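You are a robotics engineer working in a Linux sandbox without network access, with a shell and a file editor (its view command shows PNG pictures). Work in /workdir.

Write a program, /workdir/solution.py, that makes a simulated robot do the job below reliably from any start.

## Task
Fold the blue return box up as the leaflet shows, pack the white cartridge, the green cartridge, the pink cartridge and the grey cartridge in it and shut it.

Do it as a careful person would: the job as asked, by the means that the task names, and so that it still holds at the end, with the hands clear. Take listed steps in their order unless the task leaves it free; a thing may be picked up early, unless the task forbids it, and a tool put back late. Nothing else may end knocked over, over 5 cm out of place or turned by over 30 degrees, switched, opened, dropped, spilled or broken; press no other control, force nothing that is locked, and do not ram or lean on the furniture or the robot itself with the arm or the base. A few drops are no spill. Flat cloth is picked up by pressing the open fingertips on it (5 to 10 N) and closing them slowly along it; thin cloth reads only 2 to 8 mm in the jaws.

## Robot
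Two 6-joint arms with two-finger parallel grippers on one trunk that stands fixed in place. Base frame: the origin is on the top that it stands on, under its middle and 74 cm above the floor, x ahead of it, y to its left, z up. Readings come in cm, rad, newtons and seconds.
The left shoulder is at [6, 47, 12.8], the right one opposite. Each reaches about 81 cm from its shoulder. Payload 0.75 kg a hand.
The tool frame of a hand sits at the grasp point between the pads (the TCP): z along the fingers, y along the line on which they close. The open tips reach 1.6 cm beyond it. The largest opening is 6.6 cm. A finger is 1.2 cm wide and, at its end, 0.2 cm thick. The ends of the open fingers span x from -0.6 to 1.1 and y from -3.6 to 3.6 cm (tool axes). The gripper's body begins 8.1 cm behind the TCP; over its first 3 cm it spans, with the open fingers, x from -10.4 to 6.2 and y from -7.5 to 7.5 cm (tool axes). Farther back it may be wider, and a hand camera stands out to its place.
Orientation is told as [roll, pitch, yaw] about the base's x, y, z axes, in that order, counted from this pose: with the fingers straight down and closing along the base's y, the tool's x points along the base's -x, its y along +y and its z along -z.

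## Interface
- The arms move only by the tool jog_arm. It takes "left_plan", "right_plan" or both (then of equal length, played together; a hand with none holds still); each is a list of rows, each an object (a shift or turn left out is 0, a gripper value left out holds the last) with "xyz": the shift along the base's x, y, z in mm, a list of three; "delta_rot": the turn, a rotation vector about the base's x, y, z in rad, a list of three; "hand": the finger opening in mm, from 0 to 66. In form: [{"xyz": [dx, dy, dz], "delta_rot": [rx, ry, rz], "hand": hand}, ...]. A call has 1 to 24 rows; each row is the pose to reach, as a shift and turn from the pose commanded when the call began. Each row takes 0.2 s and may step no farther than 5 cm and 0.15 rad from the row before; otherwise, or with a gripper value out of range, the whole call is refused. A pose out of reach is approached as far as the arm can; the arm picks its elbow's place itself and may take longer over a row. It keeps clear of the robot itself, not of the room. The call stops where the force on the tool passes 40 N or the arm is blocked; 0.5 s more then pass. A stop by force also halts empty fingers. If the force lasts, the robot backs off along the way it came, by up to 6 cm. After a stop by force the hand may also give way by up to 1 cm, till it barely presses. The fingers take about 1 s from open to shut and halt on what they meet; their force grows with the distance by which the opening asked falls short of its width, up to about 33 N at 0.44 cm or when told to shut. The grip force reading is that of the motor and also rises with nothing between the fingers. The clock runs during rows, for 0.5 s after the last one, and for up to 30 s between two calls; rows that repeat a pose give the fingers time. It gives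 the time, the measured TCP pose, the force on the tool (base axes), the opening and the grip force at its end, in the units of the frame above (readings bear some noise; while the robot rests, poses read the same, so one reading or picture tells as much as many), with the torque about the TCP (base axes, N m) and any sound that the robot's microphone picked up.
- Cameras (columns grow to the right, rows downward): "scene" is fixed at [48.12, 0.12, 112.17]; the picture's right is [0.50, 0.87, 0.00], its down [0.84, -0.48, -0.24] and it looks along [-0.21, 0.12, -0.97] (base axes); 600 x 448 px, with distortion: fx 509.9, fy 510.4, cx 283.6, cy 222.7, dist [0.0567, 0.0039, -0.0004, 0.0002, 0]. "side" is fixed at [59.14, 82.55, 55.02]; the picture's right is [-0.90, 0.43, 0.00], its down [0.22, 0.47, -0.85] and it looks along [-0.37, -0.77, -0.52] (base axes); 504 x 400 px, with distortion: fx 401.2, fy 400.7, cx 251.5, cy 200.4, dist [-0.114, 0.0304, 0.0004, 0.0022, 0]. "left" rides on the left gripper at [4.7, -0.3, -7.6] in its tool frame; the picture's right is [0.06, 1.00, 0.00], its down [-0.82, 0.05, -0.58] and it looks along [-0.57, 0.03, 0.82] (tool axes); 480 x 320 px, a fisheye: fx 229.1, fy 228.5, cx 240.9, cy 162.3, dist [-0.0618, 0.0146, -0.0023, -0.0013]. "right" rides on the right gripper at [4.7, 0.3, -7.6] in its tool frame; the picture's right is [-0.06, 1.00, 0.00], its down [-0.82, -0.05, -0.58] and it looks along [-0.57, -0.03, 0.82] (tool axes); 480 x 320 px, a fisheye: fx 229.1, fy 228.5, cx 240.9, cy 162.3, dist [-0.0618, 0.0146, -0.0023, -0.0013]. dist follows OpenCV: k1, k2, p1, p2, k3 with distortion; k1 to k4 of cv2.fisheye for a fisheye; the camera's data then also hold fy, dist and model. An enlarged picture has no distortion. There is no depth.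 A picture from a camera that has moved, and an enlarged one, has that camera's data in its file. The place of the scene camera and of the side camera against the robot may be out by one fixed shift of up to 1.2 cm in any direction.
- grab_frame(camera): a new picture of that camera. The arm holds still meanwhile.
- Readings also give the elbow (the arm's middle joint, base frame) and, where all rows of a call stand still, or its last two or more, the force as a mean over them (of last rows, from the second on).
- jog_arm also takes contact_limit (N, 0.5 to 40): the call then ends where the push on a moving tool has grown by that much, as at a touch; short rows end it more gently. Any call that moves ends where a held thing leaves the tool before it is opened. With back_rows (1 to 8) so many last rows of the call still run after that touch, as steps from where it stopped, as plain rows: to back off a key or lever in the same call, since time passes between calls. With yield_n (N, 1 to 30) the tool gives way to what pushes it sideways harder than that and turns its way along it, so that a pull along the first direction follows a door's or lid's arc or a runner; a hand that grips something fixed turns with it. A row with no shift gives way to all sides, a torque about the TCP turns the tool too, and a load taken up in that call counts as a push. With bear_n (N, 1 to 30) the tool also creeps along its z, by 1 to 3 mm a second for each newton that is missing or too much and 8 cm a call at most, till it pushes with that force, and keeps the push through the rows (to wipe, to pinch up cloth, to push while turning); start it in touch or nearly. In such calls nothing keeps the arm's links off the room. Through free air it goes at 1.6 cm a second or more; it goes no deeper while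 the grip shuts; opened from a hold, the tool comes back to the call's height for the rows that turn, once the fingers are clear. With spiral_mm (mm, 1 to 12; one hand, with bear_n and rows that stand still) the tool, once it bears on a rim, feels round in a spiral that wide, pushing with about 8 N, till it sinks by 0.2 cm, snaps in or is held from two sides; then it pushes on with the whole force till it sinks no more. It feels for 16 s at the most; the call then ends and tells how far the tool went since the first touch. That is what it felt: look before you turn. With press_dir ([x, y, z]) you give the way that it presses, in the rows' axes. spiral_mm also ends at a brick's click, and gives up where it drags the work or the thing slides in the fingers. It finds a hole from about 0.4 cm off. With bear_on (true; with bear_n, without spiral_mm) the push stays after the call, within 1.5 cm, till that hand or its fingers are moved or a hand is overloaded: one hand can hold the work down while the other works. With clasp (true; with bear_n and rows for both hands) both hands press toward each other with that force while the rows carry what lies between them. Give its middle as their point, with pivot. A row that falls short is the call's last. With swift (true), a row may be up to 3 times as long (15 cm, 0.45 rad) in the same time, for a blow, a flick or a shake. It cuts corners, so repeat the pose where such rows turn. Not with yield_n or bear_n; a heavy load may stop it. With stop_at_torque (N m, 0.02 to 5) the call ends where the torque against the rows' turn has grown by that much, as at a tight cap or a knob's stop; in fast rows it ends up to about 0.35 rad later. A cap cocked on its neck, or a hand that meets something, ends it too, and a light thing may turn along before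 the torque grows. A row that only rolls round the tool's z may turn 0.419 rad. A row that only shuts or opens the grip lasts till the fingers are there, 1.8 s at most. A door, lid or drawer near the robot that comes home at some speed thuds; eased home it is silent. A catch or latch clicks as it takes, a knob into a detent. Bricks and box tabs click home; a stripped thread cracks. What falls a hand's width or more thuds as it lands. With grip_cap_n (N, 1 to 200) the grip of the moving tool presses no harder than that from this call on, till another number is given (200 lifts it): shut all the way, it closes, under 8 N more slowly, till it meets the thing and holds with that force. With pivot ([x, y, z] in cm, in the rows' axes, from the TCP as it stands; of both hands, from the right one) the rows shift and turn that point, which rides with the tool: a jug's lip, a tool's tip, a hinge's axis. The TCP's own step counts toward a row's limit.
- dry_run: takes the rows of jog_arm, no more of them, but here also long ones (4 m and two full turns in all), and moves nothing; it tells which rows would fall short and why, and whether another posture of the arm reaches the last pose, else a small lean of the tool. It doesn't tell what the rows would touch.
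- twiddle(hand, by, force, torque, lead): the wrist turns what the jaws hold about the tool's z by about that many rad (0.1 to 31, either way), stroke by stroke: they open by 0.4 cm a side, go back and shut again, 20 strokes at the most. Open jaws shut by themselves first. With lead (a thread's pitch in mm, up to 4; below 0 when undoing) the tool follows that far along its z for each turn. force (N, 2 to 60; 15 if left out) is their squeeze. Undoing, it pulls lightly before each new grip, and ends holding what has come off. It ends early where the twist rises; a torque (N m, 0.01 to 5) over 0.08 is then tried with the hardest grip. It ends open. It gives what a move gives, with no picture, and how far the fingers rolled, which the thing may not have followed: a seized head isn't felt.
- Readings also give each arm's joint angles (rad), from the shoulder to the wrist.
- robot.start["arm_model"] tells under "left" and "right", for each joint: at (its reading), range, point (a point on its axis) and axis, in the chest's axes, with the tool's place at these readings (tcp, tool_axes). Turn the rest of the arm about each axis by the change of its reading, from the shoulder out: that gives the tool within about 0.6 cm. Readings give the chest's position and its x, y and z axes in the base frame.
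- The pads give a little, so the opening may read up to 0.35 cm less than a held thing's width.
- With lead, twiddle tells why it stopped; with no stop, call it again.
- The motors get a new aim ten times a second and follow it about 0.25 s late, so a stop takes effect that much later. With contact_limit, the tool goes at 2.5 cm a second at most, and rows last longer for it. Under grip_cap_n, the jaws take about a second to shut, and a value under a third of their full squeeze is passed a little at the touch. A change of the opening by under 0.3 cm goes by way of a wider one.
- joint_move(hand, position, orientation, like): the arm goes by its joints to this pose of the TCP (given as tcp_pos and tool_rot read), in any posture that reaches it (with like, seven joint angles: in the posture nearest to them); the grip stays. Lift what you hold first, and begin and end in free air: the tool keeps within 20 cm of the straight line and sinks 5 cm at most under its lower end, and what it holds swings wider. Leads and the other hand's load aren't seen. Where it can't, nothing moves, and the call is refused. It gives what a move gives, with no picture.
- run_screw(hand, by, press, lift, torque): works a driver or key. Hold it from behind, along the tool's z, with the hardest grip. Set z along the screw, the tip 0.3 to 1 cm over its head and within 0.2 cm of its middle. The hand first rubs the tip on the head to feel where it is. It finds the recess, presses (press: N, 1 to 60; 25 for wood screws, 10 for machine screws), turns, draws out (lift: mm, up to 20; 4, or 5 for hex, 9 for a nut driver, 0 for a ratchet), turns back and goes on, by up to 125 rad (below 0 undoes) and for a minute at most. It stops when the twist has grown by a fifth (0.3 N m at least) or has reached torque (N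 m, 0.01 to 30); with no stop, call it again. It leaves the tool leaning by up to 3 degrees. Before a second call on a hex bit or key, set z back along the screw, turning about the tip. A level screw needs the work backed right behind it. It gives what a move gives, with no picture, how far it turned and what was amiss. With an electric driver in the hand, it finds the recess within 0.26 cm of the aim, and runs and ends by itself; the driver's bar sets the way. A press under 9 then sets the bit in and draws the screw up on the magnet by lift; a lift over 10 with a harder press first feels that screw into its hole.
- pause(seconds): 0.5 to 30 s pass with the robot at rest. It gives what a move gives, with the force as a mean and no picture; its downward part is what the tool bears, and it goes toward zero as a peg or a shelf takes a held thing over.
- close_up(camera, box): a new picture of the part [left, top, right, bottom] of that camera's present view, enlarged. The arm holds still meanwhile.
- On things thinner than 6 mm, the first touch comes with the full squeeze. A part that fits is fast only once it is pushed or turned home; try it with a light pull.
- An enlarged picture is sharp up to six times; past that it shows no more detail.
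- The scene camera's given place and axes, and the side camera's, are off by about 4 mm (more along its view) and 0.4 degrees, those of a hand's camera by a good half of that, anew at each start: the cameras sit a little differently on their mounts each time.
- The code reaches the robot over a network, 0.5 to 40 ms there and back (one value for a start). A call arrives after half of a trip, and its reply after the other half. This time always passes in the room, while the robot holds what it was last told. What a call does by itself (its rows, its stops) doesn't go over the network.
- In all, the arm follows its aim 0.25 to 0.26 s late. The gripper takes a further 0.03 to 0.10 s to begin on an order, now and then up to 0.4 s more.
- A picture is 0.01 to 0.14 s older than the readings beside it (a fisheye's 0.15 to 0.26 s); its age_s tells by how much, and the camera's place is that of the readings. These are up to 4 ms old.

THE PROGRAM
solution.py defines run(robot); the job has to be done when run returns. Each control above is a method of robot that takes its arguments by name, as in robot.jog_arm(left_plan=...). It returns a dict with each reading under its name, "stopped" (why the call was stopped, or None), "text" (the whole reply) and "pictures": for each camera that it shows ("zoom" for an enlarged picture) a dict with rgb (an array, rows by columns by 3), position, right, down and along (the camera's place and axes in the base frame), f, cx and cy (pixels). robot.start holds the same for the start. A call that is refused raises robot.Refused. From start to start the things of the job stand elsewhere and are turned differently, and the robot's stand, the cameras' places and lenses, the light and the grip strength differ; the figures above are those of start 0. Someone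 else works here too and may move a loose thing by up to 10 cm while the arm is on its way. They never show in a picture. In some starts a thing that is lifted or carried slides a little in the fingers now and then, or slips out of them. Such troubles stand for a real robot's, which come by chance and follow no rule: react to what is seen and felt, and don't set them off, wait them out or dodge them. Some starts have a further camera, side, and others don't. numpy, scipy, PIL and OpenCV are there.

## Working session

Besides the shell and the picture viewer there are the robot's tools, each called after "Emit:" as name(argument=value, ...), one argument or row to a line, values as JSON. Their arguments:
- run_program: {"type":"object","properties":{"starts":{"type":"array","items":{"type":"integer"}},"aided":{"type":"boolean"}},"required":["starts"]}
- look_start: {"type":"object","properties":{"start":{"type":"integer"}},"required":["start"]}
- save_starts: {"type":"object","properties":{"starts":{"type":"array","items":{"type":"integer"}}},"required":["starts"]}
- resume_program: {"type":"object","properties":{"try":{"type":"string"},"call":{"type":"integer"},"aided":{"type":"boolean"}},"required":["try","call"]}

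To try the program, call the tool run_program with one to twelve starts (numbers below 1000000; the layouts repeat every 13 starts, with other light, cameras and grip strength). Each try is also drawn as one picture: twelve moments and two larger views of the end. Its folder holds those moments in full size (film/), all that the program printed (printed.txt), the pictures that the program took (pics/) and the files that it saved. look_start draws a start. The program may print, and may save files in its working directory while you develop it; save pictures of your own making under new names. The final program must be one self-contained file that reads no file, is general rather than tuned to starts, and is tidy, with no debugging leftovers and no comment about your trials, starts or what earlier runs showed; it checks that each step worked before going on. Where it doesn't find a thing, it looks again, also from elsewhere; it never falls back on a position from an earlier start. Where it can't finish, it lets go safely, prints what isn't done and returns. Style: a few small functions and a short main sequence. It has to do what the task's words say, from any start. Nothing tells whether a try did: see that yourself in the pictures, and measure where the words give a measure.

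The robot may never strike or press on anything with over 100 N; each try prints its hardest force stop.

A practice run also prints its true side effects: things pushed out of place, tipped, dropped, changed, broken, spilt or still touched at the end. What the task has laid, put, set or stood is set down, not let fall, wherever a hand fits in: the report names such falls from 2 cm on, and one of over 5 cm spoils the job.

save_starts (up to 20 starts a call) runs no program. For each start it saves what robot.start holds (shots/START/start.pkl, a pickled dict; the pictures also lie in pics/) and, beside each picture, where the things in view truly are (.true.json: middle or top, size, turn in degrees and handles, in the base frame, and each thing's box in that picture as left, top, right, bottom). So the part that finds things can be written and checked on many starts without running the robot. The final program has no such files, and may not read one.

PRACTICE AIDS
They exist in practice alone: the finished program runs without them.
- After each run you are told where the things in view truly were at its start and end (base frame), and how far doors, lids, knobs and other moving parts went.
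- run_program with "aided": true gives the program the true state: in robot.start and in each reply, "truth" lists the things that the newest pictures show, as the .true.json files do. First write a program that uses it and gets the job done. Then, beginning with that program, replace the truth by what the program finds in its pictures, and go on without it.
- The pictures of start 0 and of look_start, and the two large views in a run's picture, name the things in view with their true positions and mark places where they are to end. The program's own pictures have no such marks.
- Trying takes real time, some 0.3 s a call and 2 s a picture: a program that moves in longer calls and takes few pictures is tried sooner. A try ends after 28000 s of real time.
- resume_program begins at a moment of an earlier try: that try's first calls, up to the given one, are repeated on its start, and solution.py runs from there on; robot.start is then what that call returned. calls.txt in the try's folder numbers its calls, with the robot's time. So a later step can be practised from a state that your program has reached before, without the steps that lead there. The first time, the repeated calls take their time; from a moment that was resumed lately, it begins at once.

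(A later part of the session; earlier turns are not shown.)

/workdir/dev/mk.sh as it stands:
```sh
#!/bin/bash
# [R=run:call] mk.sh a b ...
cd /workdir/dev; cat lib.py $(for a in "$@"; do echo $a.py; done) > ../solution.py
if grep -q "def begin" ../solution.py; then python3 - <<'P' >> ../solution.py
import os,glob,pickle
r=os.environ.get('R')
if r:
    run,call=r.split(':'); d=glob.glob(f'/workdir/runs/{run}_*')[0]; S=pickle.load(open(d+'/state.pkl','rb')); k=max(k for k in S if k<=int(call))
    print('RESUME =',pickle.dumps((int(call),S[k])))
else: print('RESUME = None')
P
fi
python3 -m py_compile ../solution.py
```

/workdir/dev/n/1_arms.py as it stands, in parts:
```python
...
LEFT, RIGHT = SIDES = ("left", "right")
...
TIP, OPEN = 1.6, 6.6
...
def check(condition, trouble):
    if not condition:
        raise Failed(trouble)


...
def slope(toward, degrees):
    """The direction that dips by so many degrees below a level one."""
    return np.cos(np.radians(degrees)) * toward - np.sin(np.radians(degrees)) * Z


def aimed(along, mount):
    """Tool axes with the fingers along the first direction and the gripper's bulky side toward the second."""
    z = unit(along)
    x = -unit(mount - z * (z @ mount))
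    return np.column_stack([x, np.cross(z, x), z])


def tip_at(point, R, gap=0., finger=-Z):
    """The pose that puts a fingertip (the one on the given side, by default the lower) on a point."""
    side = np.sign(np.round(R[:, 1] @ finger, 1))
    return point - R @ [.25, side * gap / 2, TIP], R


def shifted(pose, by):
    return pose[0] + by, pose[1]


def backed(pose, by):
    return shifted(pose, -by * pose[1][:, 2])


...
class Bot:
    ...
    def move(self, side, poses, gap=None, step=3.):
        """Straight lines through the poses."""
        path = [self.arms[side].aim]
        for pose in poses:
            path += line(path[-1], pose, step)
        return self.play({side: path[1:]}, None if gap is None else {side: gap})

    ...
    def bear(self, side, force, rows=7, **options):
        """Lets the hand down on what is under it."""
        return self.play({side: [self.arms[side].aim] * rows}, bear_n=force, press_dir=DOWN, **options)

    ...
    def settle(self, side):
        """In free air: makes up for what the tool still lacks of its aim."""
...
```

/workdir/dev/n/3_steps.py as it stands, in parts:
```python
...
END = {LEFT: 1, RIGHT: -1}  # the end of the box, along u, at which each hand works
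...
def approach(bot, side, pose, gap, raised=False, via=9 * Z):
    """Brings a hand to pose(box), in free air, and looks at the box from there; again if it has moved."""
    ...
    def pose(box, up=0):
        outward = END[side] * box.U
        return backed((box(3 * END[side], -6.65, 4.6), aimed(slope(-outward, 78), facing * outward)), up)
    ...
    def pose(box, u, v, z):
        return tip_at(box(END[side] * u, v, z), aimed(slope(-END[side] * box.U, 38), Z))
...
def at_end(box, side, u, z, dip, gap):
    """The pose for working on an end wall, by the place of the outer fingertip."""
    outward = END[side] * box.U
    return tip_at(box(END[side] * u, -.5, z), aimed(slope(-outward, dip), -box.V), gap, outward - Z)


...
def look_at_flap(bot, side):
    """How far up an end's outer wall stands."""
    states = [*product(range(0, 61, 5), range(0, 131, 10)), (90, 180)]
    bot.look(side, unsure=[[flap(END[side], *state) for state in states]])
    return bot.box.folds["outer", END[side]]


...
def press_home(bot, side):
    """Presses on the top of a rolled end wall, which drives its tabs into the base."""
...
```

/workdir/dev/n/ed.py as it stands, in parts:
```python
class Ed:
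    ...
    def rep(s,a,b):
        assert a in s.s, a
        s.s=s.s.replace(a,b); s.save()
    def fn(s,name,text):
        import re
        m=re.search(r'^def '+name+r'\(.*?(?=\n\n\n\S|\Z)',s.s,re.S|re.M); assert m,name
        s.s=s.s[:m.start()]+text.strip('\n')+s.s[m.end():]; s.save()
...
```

```bash
cd /workdir; cat dev/n/4_main.py dev/n/dbg.py dev/n/mk.sh dev/n/lg.sh dev/n/ed.py dev/m.py; cat dev/n/t_look.py; ls runs | tail -12
```

```text
def run(robot):
    bot = Worker(robot)
    find_blank(bot)
    attempt(square_up, bot)
    calibrate_scene(bot)
    calibrate(bot, RIGHT)
    fold_box(bot)
    pack(bot)
    shut(bot)


# ================================================================ DEBUG
import pickle, functools, traceback, copy
np.set_printoptions(precision=2, suppress=True, linewidth=200)
D = {"n": 0, "truth": {}, "off": np.zeros(3), "looks": [], "states": {}, "depth": 0}
NAMES = {"front wall": "front", "back wall": "back", "lid": "lid", "tuck flap": "tuck"}
for _s, _e in (("left", -1), ("right", 1)):
    for _a, _b in (("outer wall", "outer"), ("wall top", "top"), ("inner wall", "inner"), ("front ear", "front ear"), ("back ear", "back ear"), ("lid wing", "wing")):
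        NAMES[_s + " " + _a] = (_b, _e)
def short(k): return k[0].upper() if isinstance(k, str) else "".join(w[0] for w in k[0].split()) + "+-"[k[1] < 0]
def log(*a): print(D["n"], *a, file=open("log.txt", "a"))
_call = Bot.call
def dbg_call(s, name, **kw):
    D["n"] += 1
    try: r = _call(s, name, **kw)
    except Exception as e:
        log("REFUSED", name, str(e)[:150]); raise
    for t in r.get("truth") or []: D["truth"][t["name"].replace("blue return box ", "")] = t | {"n": D["n"]}
    if "left_tcp_pos" in r: D["last"] = r
    if name in ("jog_arm", "joint_move", "pause"):
        for l in r.get("text", "").split("\n"):
            if l.strip() and not re.match(r"t:|left_|right_|chest|(left|right) joints allow|stops so far", l): log("  !", l[:170])
    return r
Bot.call = dbg_call
def true_state(since):
    T = {k: t for k, t in D["truth"].items() if t["n"] > since}
    t = T.get("blue return box")
    return (np.array([*t["centre"][:2], t["yaw"]]) if t else None), {NAMES[k]: t["now"] for k, t in T.items() if k in NAMES and "now" in t}, (t or {}).get("tilt")
_sv, _hv, _look = Worker.scene_view, Worker.hand_view, Worker.look
def sv(s, *a, **k):
    v = _sv(s, *a, **k); D.setdefault("views", []).append(v); return v
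def hv(s, *a, **k):
    v = _hv(s, *a, **k); D.setdefault("views", []).append(v); return v
def pack_view(v): return ({k: (cv2.imencode(".png", x)[1] if k == "rgb" else x) for k, x in v.picture.items()}, v.eye, v.axes)
def look(s, *sides, unsure=()):
    n0, before = D["n"], s.box; D["views"] = []
    r = _look(s, *sides, unsure=unsure)
    place, folds, tilt = true_state(n0)
    if place is not None and not s.box.folds and not s.arms[LEFT].errors.any(): D["off"] = (s.box.place - place) * [1, 1, 0]
    err = "" if place is None else f"err {(s.box.place - place - D['off']).round(1)}" + (f" tilt {tilt}" if tilt else "")
    log("   look", "".join(x[0] for x in sides), s.box.place.round(1), err, " ".join(f"{short(k)}={v:.0f}" + (f"/{folds[k]:.0f}" if k in folds else "") for k, v in s.box.folds.items()),
        " ".join(f"{short(k)}=/{v:.0f}" for k, v in folds.items() if k not in s.box.folds and abs(v) > 3))
    pickle.dump({"n": D["n"], "step": D.get("step"), "views": [pack_view(v) for v in D["views"]], "before": (before.place, before.folds), "after": (s.box.place, s.box.folds), "unsure": unsure,
                 "truth": (place, folds), "off": D["off"]}, open("looks.pkl", "ab"))
    return r
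Worker.scene_view, Worker.hand_view, Worker.look = sv, hv, look
_grip, _bear, _play = Bot.grip, Bot.bear, Bot.play
def state(s, h):
    a = s.arms[h]; b = s.box
    return f"{h[0]} tip {((a.pose[0] + a.pose[1] @ [.25, 0, TIP] - b.origin) @ b.R).round(1)} F {np.round(D['last'][h + '_ft_force'])} gap {a.gap}"
def peek(s, *hands):
    n0 = D["n"]; s.call("grab_frame", camera="scene"); place, folds, tilt = true_state(n0)
    ch = {k: v for k, v in folds.items() if abs(v - D.setdefault("seen", {}).get(k, 0)) > 1.5}; D["seen"].update(ch)
    log("     peek", "" if place is None else (place + D["off"] - s.box.place).round(1), tilt or "", *[state(s, h) for h in hands], " ".join(f"{short(k)}={v:.0f}" for k, v in ch.items()))
def grip_(s, h, gap=0.):
    r = _grip(s, h, gap); log("   grip", gap, state(s, h)); return r
def bear_(s, h, f, *a, **k):
    r = _bear(s, h, f, *a, **k); log("   bear", f, state(s, h)); return r
def play_(s, paths, *a, **k):
    r = _play(s, paths, *a, **k)
    if any(D.get("step", "").startswith(x) for x in PEEK.split()) and max(map(len, paths.values())) > 2: peek(s, *(SIDES if 'tuck' in D['step'] else paths))
    for h in paths:
        e = s.arms[h].pose[0] - paths[h][-1][0]
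        if np.linalg.norm(e) > 1. and "bear_n" not in k: log("   lag", (e @ s.box.R).round(1), state(s, h))
    return r
Bot.grip, Bot.bear, Bot.play = grip_, bear_, play_
def snap(bot):
    arms = {h: {k: v for k, v in vars(a).items()} for h, a in bot.arms.items()}
    D["states"][D["n"]] = copy.deepcopy({"arms": arms, "box": (bot.box.place, bot.box.folds) if bot.box else None, "off": D["off"],
                                         "more": {k: v for k, v in vars(bot).items() if k not in ("robot", "arms", "box", "scene")}})
    pickle.dump(D["states"], open("state.pkl", "wb"))
def traced(f):
    @functools.wraps(f)
    def g(bot, *a, **k):
        D["step"] = f.__name__ + str([x if isinstance(x, (str, int, float)) else x.top[:2].round(1).tolist() if hasattr(x, 'top') else '.' for x in a]); snap(bot)
        log(">>", D["step"], "t", round(D.get("last", {}).get("t", 0)))
        try: return f(bot, *a, **k)
        except Failed as e:
            log("FAILED", f.__name__, e); raise
        finally: snap(bot)
    return g
for _n in STEPS.split():
    if _n in globals(): globals()[_n] = traced(globals()[_n])
_run = run
def resumed(robot):
    bot = Worker(robot); D["n"], st = pickle.loads(RESUME); D["last"] = robot.start
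    for h, a in bot.arms.items(): vars(a).update(st["arms"][h])
    bot.box = Box(*st["box"][0], st["box"][1]); D["off"] = st["off"]; vars(bot).update(st["more"]); bot.scene_view()
    return bot
def run(robot):
    try:
        if RESUME: rest(resumed(robot))
        else: _run(robot)
    except Failed as e: print("FAILED", D["n"], D.get("step"), e)
    except Exception: print(traceback.format_exc()[-700:])
#!/bin/bash
# mk.sh [clean] | [R=run_startS:call] mk.sh 'statements of rest(bot)'
cd /workdir/dev/n; cat [1-9]_*.py > ../../solution.py
if [ "$1" != clean ]; then
python3 - "$1" <<'P' >> ../../solution.py
import os,glob,pickle,sys,re
src=''.join(open(f).read() for f in sorted(glob.glob('[3-9]_*.py')))
names=[n for n in re.findall(r'^def (\w+)\(bot',src,re.M) if n not in ('approach','pry','park','attempt')]
print('\nSTEPS =',repr(' '.join(names)))
print('PEEK =',repr(os.environ.get('P','')))
r=os.environ.get('R')
if r:
    run,call=r.split(':'); d=glob.glob(f'/workdir/runs/{run}*')[0]; S=pickle.load(open(d+'/state.pkl','rb'))
    print('RESUME =',pickle.dumps((int(call),S[int(call)])))
    print('def rest(bot):\n'+''.join('    '+l+'\n' for l in sys.argv[1].split('\n')))
else: print('RESUME = None')
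P
cat dbg.py >> ../../solution.py; fi
python3 -m py_compile ../../solution.py
#!/bin/bash
# lg.sh RUN [from-call [to-call]] : log, showing only folds that changed
python3 - "$@" <<'P'
import sys,glob,re
a=sys.argv; lo=int(a[2]) if len(a)>2 else 0; hi=int(a[3]) if len(a)>3 else 1e9; last={}
for l in open(sorted(glob.glob(f'/workdir/runs/{a[1]}*'))[0]+'/log.txt'):
    l=l.rstrip(); n=int(l.split()[0])
    if ' look ' in l:
        def f(m):
            k,e,t=m[1],m[2],m[3]; old=last.get(k,(None,None)); last[k]=(e,t or old[1])
            return m[0] if e!=old[0] or t and (old[1] is None or abs(int(t)-int(old[1]))>2) else ''
        l=re.sub(r' ([a-zA-Z]+[+-]?)=(-?\d*)(?:/(-?\d+))?',f,l)
        m=re.search(r'err \[(.*?)\]',l)
        if m and all(abs(float(x))<t for x,t in zip(m[1].split(),(.25,.25,1))):
            l=l.replace(m[0],'')
            if '=' not in l and 'tilt' not in l and last.get('pl') and all(abs(float(x)-y)<t for x,y,t in zip(re.search(r'\[(.*?)\]',l)[1].split(),last['pl'],(.4,.4,1.5))): continue
        last['pl']=[float(x) for x in re.search(r'\[(.*?)\]',l)[1].split()]
    if lo<=n<=hi: print(re.sub(r'\. ',' ',re.sub(r' +',' ',l)).replace('.]',']').replace('[ ','[').replace(' ]',']').replace('; the commanded pose is now the measured one','')[:170])
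P
class Ed:
    def __init__(s,n): import glob; s.p=glob.glob(f'/workdir/dev/n/{n}*.py')[0]; s.s=open(s.p).read()
    def rep(s,a,b):
        assert a in s.s, a
        s.s=s.s.replace(a,b); s.save()
    def fn(s,name,text):
        import re
        m=re.search(r'^def '+name+r'\(.*?(?=\n\n\n\S|\Z)',s.s,re.S|re.M); assert m,name
        s.s=s.s[:m.start()]+text.strip('\n')+s.s[m.end():]; s.save()
    def save(s): open(s.p,'w').write(s.s.rstrip('\n')+'\n')
#!/usr/bin/env python3
# m.py [run-prefix|last] cols size pattern...   -> view/a.png
import sys,glob,os,cv2
sys.path.insert(0,'/workdir/dev')
from util import mont
r=sys.argv[1]
d=sorted(glob.glob('/workdir/runs/*'),key=lambda s:int(os.path.basename(s).split('_')[0]))[-1] if r=='last' else glob.glob(f'/workdir/runs/{r}_*')[0]
cols,size=int(sys.argv[2]),int(sys.argv[3])
fs=[]
for p in sys.argv[4:]:
    fs+=sorted(glob.glob(f'{d}/{p}.png' if '/' in p else f'{d}/pics/{p}.png'))
cv2.imwrite(os.environ.get('O','/workdir/view/a.png'),mont([cv2.imread(f) for f in fs],cols,size or None,[os.path.basename(f)[:-4] for f in fs]))
print(d,len(fs))
# t_look.py RUN n [n..] : overlay of truth model (red), estimate (green) and edges found (yellow) -> view/a.png
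import sys,glob,pickle,numpy as np,cv2
sys.path.insert(0,'/workdir/dev')
from util import mont
exec(''.join(open(f).read() for f in sorted(glob.glob('/workdir/dev/n/[12]_*.py'))))
np.set_printoptions(precision=2, suppress=True, linewidth=200)
def load(run):
    f=open(glob.glob(f'/workdir/runs/{run}*')[0]+'/looks.pkl','rb'); out=[]
    while True:
        try: L=pickle.load(f)
        except EOFError: return out
        L['views']=[View({k:(cv2.imdecode(x,1) if k=='rgb' else x) for k,x in p.items()},(e,a)) for p,e,a in L['views']]
        out.append(L)
def draw(view,boxes,S=2,edges=None):
    im=cv2.resize(view.picture['rgb'][...,::-1],None,fx=S,fy=S,interpolation=cv2.INTER_CUBIC)
    im=np.uint8(255*(im/255.)**.6)
    for box,c in boxes:
        pts=box.rim()[0]; ok=((pts-view.eye)@view.axes[:,2]>1)&(box.depth(view.eye,pts)>np.linalg.norm(pts-view.eye,axis=1)-.6)
        for p in view.pixels(pts[ok]): cv2.circle(im,tuple(int(x) for x in np.clip((p+.5)*S,-1e4,1e4)),1,c,-1)
    if edges is not None:
        idx,face,_=find_edges(view,edges,.3)
        for p in view.pixels(edges.rim()[0][idx]+face): cv2.circle(im,tuple(int(x) for x in (p+.5)*S),3,(0,255,255),1)
    return im
def true_box(L):
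    place,folds=L['truth']; return Box(*L['after'][0],L['after'][1]|folds)
if __name__=='__main__':
    ims=[]
    for L in load(sys.argv[1]):
        if str(L['n']) in sys.argv[2:]:
            T=true_box(L)
            for v in L['views']: ims.append(draw(v,[(Box(*L['after'][0],L['after'][1]),(0,255,0)),(T,(0,0,255))],edges=T))
    cv2.imwrite('/workdir/view/a.png',mont(ims,2,800,['']*len(ims)))
073_start0
074_start0
075_start0
076_start0
077_start1
077_start10
077_start2
077_start3
077_start4
077_start5
078_start1
079_start1
```

```bash
cd /workdir; dev/n/lg.sh 079_start1 | cut -c1-260
```

```text
288 >> roll_end['left'] t 399
288 >> lift_end['left'] t 399
290 look [28.8 -4.2 89.9] be+=86 B=91/91 L=0 T=0 fe+=86 F=90/88 i+=9/12 o+=13 be-=66/76 fe-=72/69
306 >> look_at_flap['left'] t 423
309 look l [29 -4.5 89.7] i+=18/13 o+=44 fe-=72/73 t+=16/20
330 grip 0.0 l tip [10.5 -0.5 2.4] F [10 -17 -1] gap 0.81
331 grip 0.95 l tip [10.6 -0.5 2.4] F [7 -12 -2] gap 0.94
332 ! heard: click, click
332 bear 10 l tip [10.5 -0.7 1.5] F [-1 -2 8] gap 0.97
333 ! stopped in row 1 (left hand): the held thing left the tool
334 grip 4.5600000000000005 l tip [10.2 -1 2.4] F [0 -1 -7] gap 4.56
335 lag [-0.4 -0.4 1.2] l tip [22.7 -0.9 10.8] F [3 -2 5] gap 4.56
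335 >> look_at_flap['left'] t 464
338 look l [29 -4.5 89.6] tilt 1 L=0/-0 i+=90 o+=87 t+=90
338 >> press_home['left'] t 465
340 peek [-0.1 -0.1 0.4] 1 l tip [10.4 -1.6 11] F [-8 19 -0] gap 2.97 fe-=72 be-=81 i+=97 t+=82 o+=90 fe+=90
340 lag [-0 -0.5 1] l tip [10.4 -1.6 11] F [-8 19 -0] gap 2.97
345 ! stopped in row 1 (left hand): the force on the tool passed its limit at 51 N (the readings are from after the stop)
345 lag [-0.2 -0.5 2.4] l tip [10 -1.5 10.5] F [-2 4 -2] gap 2.97
347 peek [-0.3 -0.3 2.4] l tip [10.4 -1.3 6.8] F [2 -3 12] gap 2.93 be-=83 i+=92 t+=87 be+=90
347 bear 8 l tip [10.4 -1.3 6.8] F [2 -3 12] gap 2.93
348 >> hold_end[] t 483
351 look l [28.4 -4.7 92.5] err [-0.3 0.1 0.5] be+=90/90 fe+=90/90 i+=90/92 o+=90/90 be-=66/83 t+=90/87
352 lag [0.2 0 1.2] l tip [10.7 -0.1 10] F [-3 7 -4] gap 2.95
357 grip 0.0 l tip [10.6 -0.3 3] F [1 -2 8] gap 0.85
358 lag [0 -0.8 0.9] r tip [-16.4 -1.1 15.1] F [10 3 -4] gap 6.01
358 >> drag['left', '.'] t 497
362 look [27.6 3.5 91.4] err [-0.3 0.2 0.4] tilt 2
362 >> tilt_box[-1] t 501
363 >> crease_ears['right'] t 503
365 look [27.5 3.4 91.8] err [-0.3 0 0.8]
373 look r [27.6 3.4 91.7] err [-0.3 -0 0.7] be-=66/67
386 look r [27.6 3.4 91.4] be-=80 fe-=83/85 o-=1
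401 look r [27.5 3.4 91.1] err [-0.2 0.1 1.1] F=90/85 be-=85 fe-=87/90 o-=-0
401 >> roll_end['right'] t 562
401 >> lift_end['right'] t 562
403 look [27.5 3.4 91.1] err [-0.3 0.1 1.1]
410 look r [27.6 3.4 91.1] err [-0.2 0 1.1]
412 >> tilt_box[4] t 574
414 >> tilt_box[-1] t 576
417 >> look_at_flap['right'] t 586
420 look r [27.9 3.6 91.9] o-=44 t-=15/29 i-=17/1
442 grip 0.0 r tip [-10.7 -0.4 2.6] F [4 8 -1] gap 0.84
443 grip 0.95 r tip [-10.8 -0.5 2.5] F [1 4 -4] gap 0.97
444 ! heard: click, click
444 bear 10 r tip [-10.7 -0.8 1.7] F [1 0 9] gap 1.05
446 grip 4.59 r tip [-10.7 -0.8 2] F [-3 -6 -1] gap 4.6
447 >> look_at_flap['right'] t 627
450 look r [27.8 3.3 91.6] err [-0.4 -0 0.6] o-=88 t-=90/82 i-=90
450 >> press_home['right'] t 628
452 peek [0.2 0 -1.6] r tip [-10.6 -0.8 10.2] F [-8 -22 1] gap 3.0 fe-=90 o-=90 t-=82 i-=97 t+=89
457 ! stopped in row 1 (right hand): the force on the tool passed its limit at 46 N (the readings are from after the stop)
457 lag [0.2 0 2.2] r tip [-10.2 -1.1 10] F [-5 -8 -1] gap 3.0
459 peek [0.4 0.7 -2.6] r tip [-10.3 -1.3 10.2] F [4 -3 18] gap 3.0
459 bear 8 r tip [-10.3 -1.3 10.2] F [4 -3 18] gap 3.0
```

```bash
cd /workdir; ls runs/079_start1 runs/079_start1/film; sed -n 1,5p runs/079_start1/calls.txt; awk '$1+0>=336 && $1+0<=348' runs/079_start1/calls.txt | cut -c1-300; ls runs/079_start1/pics | sed -n 1,200p | tr '\n' ' '
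```

```text
runs/079_start1:
calls.txt
film
film.png
log.txt
looks.pkl
pics
printed.txt
solution.py
state.pkl

runs/079_start1/film:
00_399s.png
01_399s.png
02_446s.png
03_475s.png
04_475s.png
05_482s.png
06_535s.png
07_566s.png
08_596s.png
09_628s.png
10_645s.png
11_646s.png
1 0.1 s grab_frame
2 2.7 s joint_move
3 4.5 s joint_move
4 4.6 s close_up
5 6.3 s jog_arm
336 465.0 s pause
337 465.0 s grab_frame
338 465.0 s close_up
339 474.5 s jog_arm
340 474.5 s grab_frame
341 475.7 s jog_arm
342 476.7 s jog_arm
343 477.7 s jog_arm
344 478.6 s jog_arm
345 479.6 s jog_arm
346 482.1 s jog_arm
347 482.2 s grab_frame
348 483.1 s jog_arm
328_zoom.json 328_zoom.png 329_scene.json 329_scene.png 331_zoom.json 331_zoom.png 338_left.json 338_left.png 339_zoom.json 339_zoom.png 350_left.json 350_left.png 351_zoom.json 351_zoom.png 353_zoom.json 353_zoom.png 359_left.json 359_left.png 360_zoom.json 360_zoom.png 380_left.json 380_left.png 381_zoom.json 381_zoom.png 384_scene.json 384_scene.png 391_scene.json 391_scene.png 394_left.json 394_left.png 395_zoom.json 395_zoom.png 403_zoom.json 403_zoom.png 406_zoom.json 406_zoom.png 409_zoom.json 409_zoom.png 417_right.json 417_right.png 418_zoom.json 418_zoom.png 431_right.json 431_right.png 432_zoom.json 432_zoom.png 446_right.json 446_right.png 447_zoom.json 447_zoom.png 450_zoom.json 450_zoom.png 456_right.json 456_right.png 457_zoom.json 457_zoom.png 466_right.json 466_right.png 467_zoom.json 467_zoom.png 469_zoom.json 469_zoom.png 477_right.json 477_right.png 478_zoom.json 478_zoom.png 498_right.json 498_right.png 499_zoom.json 499_zoom.png 501_scene.json 501_scene.png 508_scene.json 508_scene.png 
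```

```bash
cd /workdir; python3 dev/m.py 079 3 560 film/03_* film/04_* film/05_* film/09_* film/10_* 508_scene
```

```text
/workdir/runs/079_start1 6
```

View /workdir/view/a.png

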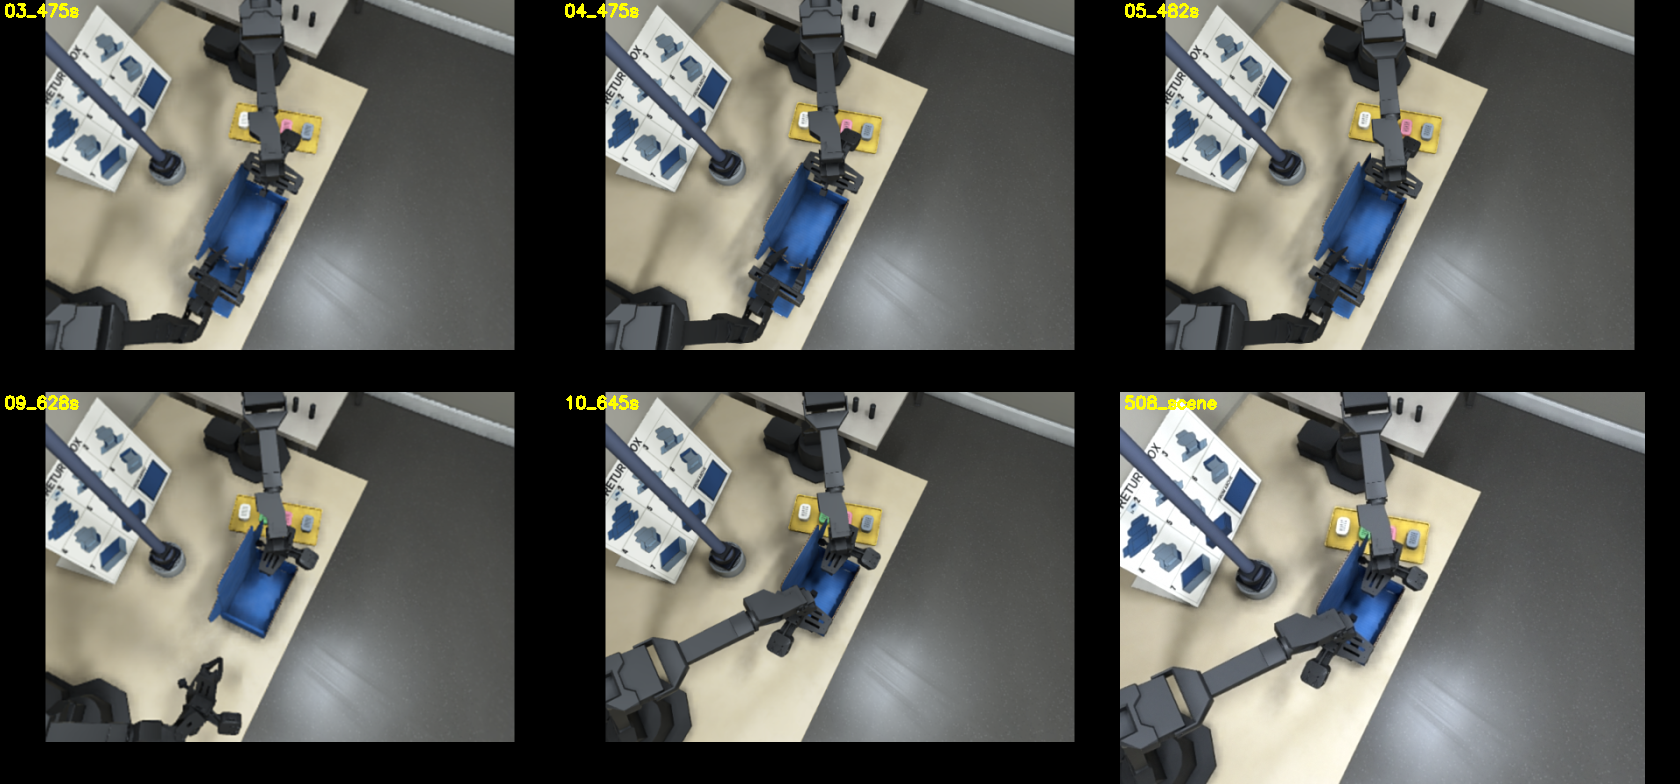

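```bash
cd /workdir/dev/n; python3 - <<'P'
from ed import Ed
e=Ed('3_')
e.rep('''    bot.move(side, [backed(arm.aim, 9), at_end(box, side, 20, 13, 50, OPEN), at_end(box, side, 25, 7, 36, OPEN)])
    check(look_at_flap(bot, side) > 80, "the end wall springs open")
    press_home(bot, side)
''','''    bot.move(side, [backed(arm.aim, 9)])
    bot.move(side, [at_end(box, side, 20, 13, 50, OPEN), at_end(box, side, 25, 7, 36, OPEN)], OPEN)
    check(look_at_flap(bot, side) > 80, "the end wall springs open")
    press_end(bot, side, -1, 10)
    bot.move(side, [on_end(bot.box, side, 10, -1, 9), on_end(bot.box, side, 15, -1, 12)], step=1.5)
''')
e.fn('press_home','''
def on_end(box, side, u, v, z):
    return tip_at(box(END[side] * u, v, z), aimed(slope(-END[side] * box.U, 35), -box.V))


def press_end(bot, side, v, force, **options):
    """Lays the shut fingers on top of an end wall and presses, which also drives its tabs into the base."""
    bot.move(side, [on_end(bot.box, side, 14, v, 8.5)], 0)
    bot.settle(side)
    bot.move(side, [on_end(bot.box, side, 9.8, v, 7.8)], step=1)
    bot.bear(side, force, 10, **options)
''')
e.rep('''    def pose(box, u, z):
        return shifted(at_end(box, RIGHT, u, z, 35, 0), -3 * box.V)
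    box = approach(bot, RIGHT, lambda box: pose(box, 14, 8), 0, via=4 * Z - 3 * Y)
    bot.move(RIGHT, [pose(box, 9.9, 7.6)], step=1)
    bot.bear(RIGHT, 7, bear_on=True)
''','''    box = approach(bot, RIGHT, lambda box: on_end(box, RIGHT, 14, -3.5, 8.5), 0, via=4 * Z - 3 * Y)
    press_end(bot, RIGHT, -3.5, 7, bear_on=True)
''')
e.rep('''    bot.move(RIGHT, [pose(box, 10, 8), pose(box, 14, 9), pose(box, 18, 13)], step=1)
''','''    bot.move(RIGHT, [on_end(box, RIGHT, u, -3.5, z) for u, z in ((10, 8), (14, 9), (18, 13))], step=1)
''')
P
cd /workdir; dev/n/mk.sh
```

```text
(no output)
```

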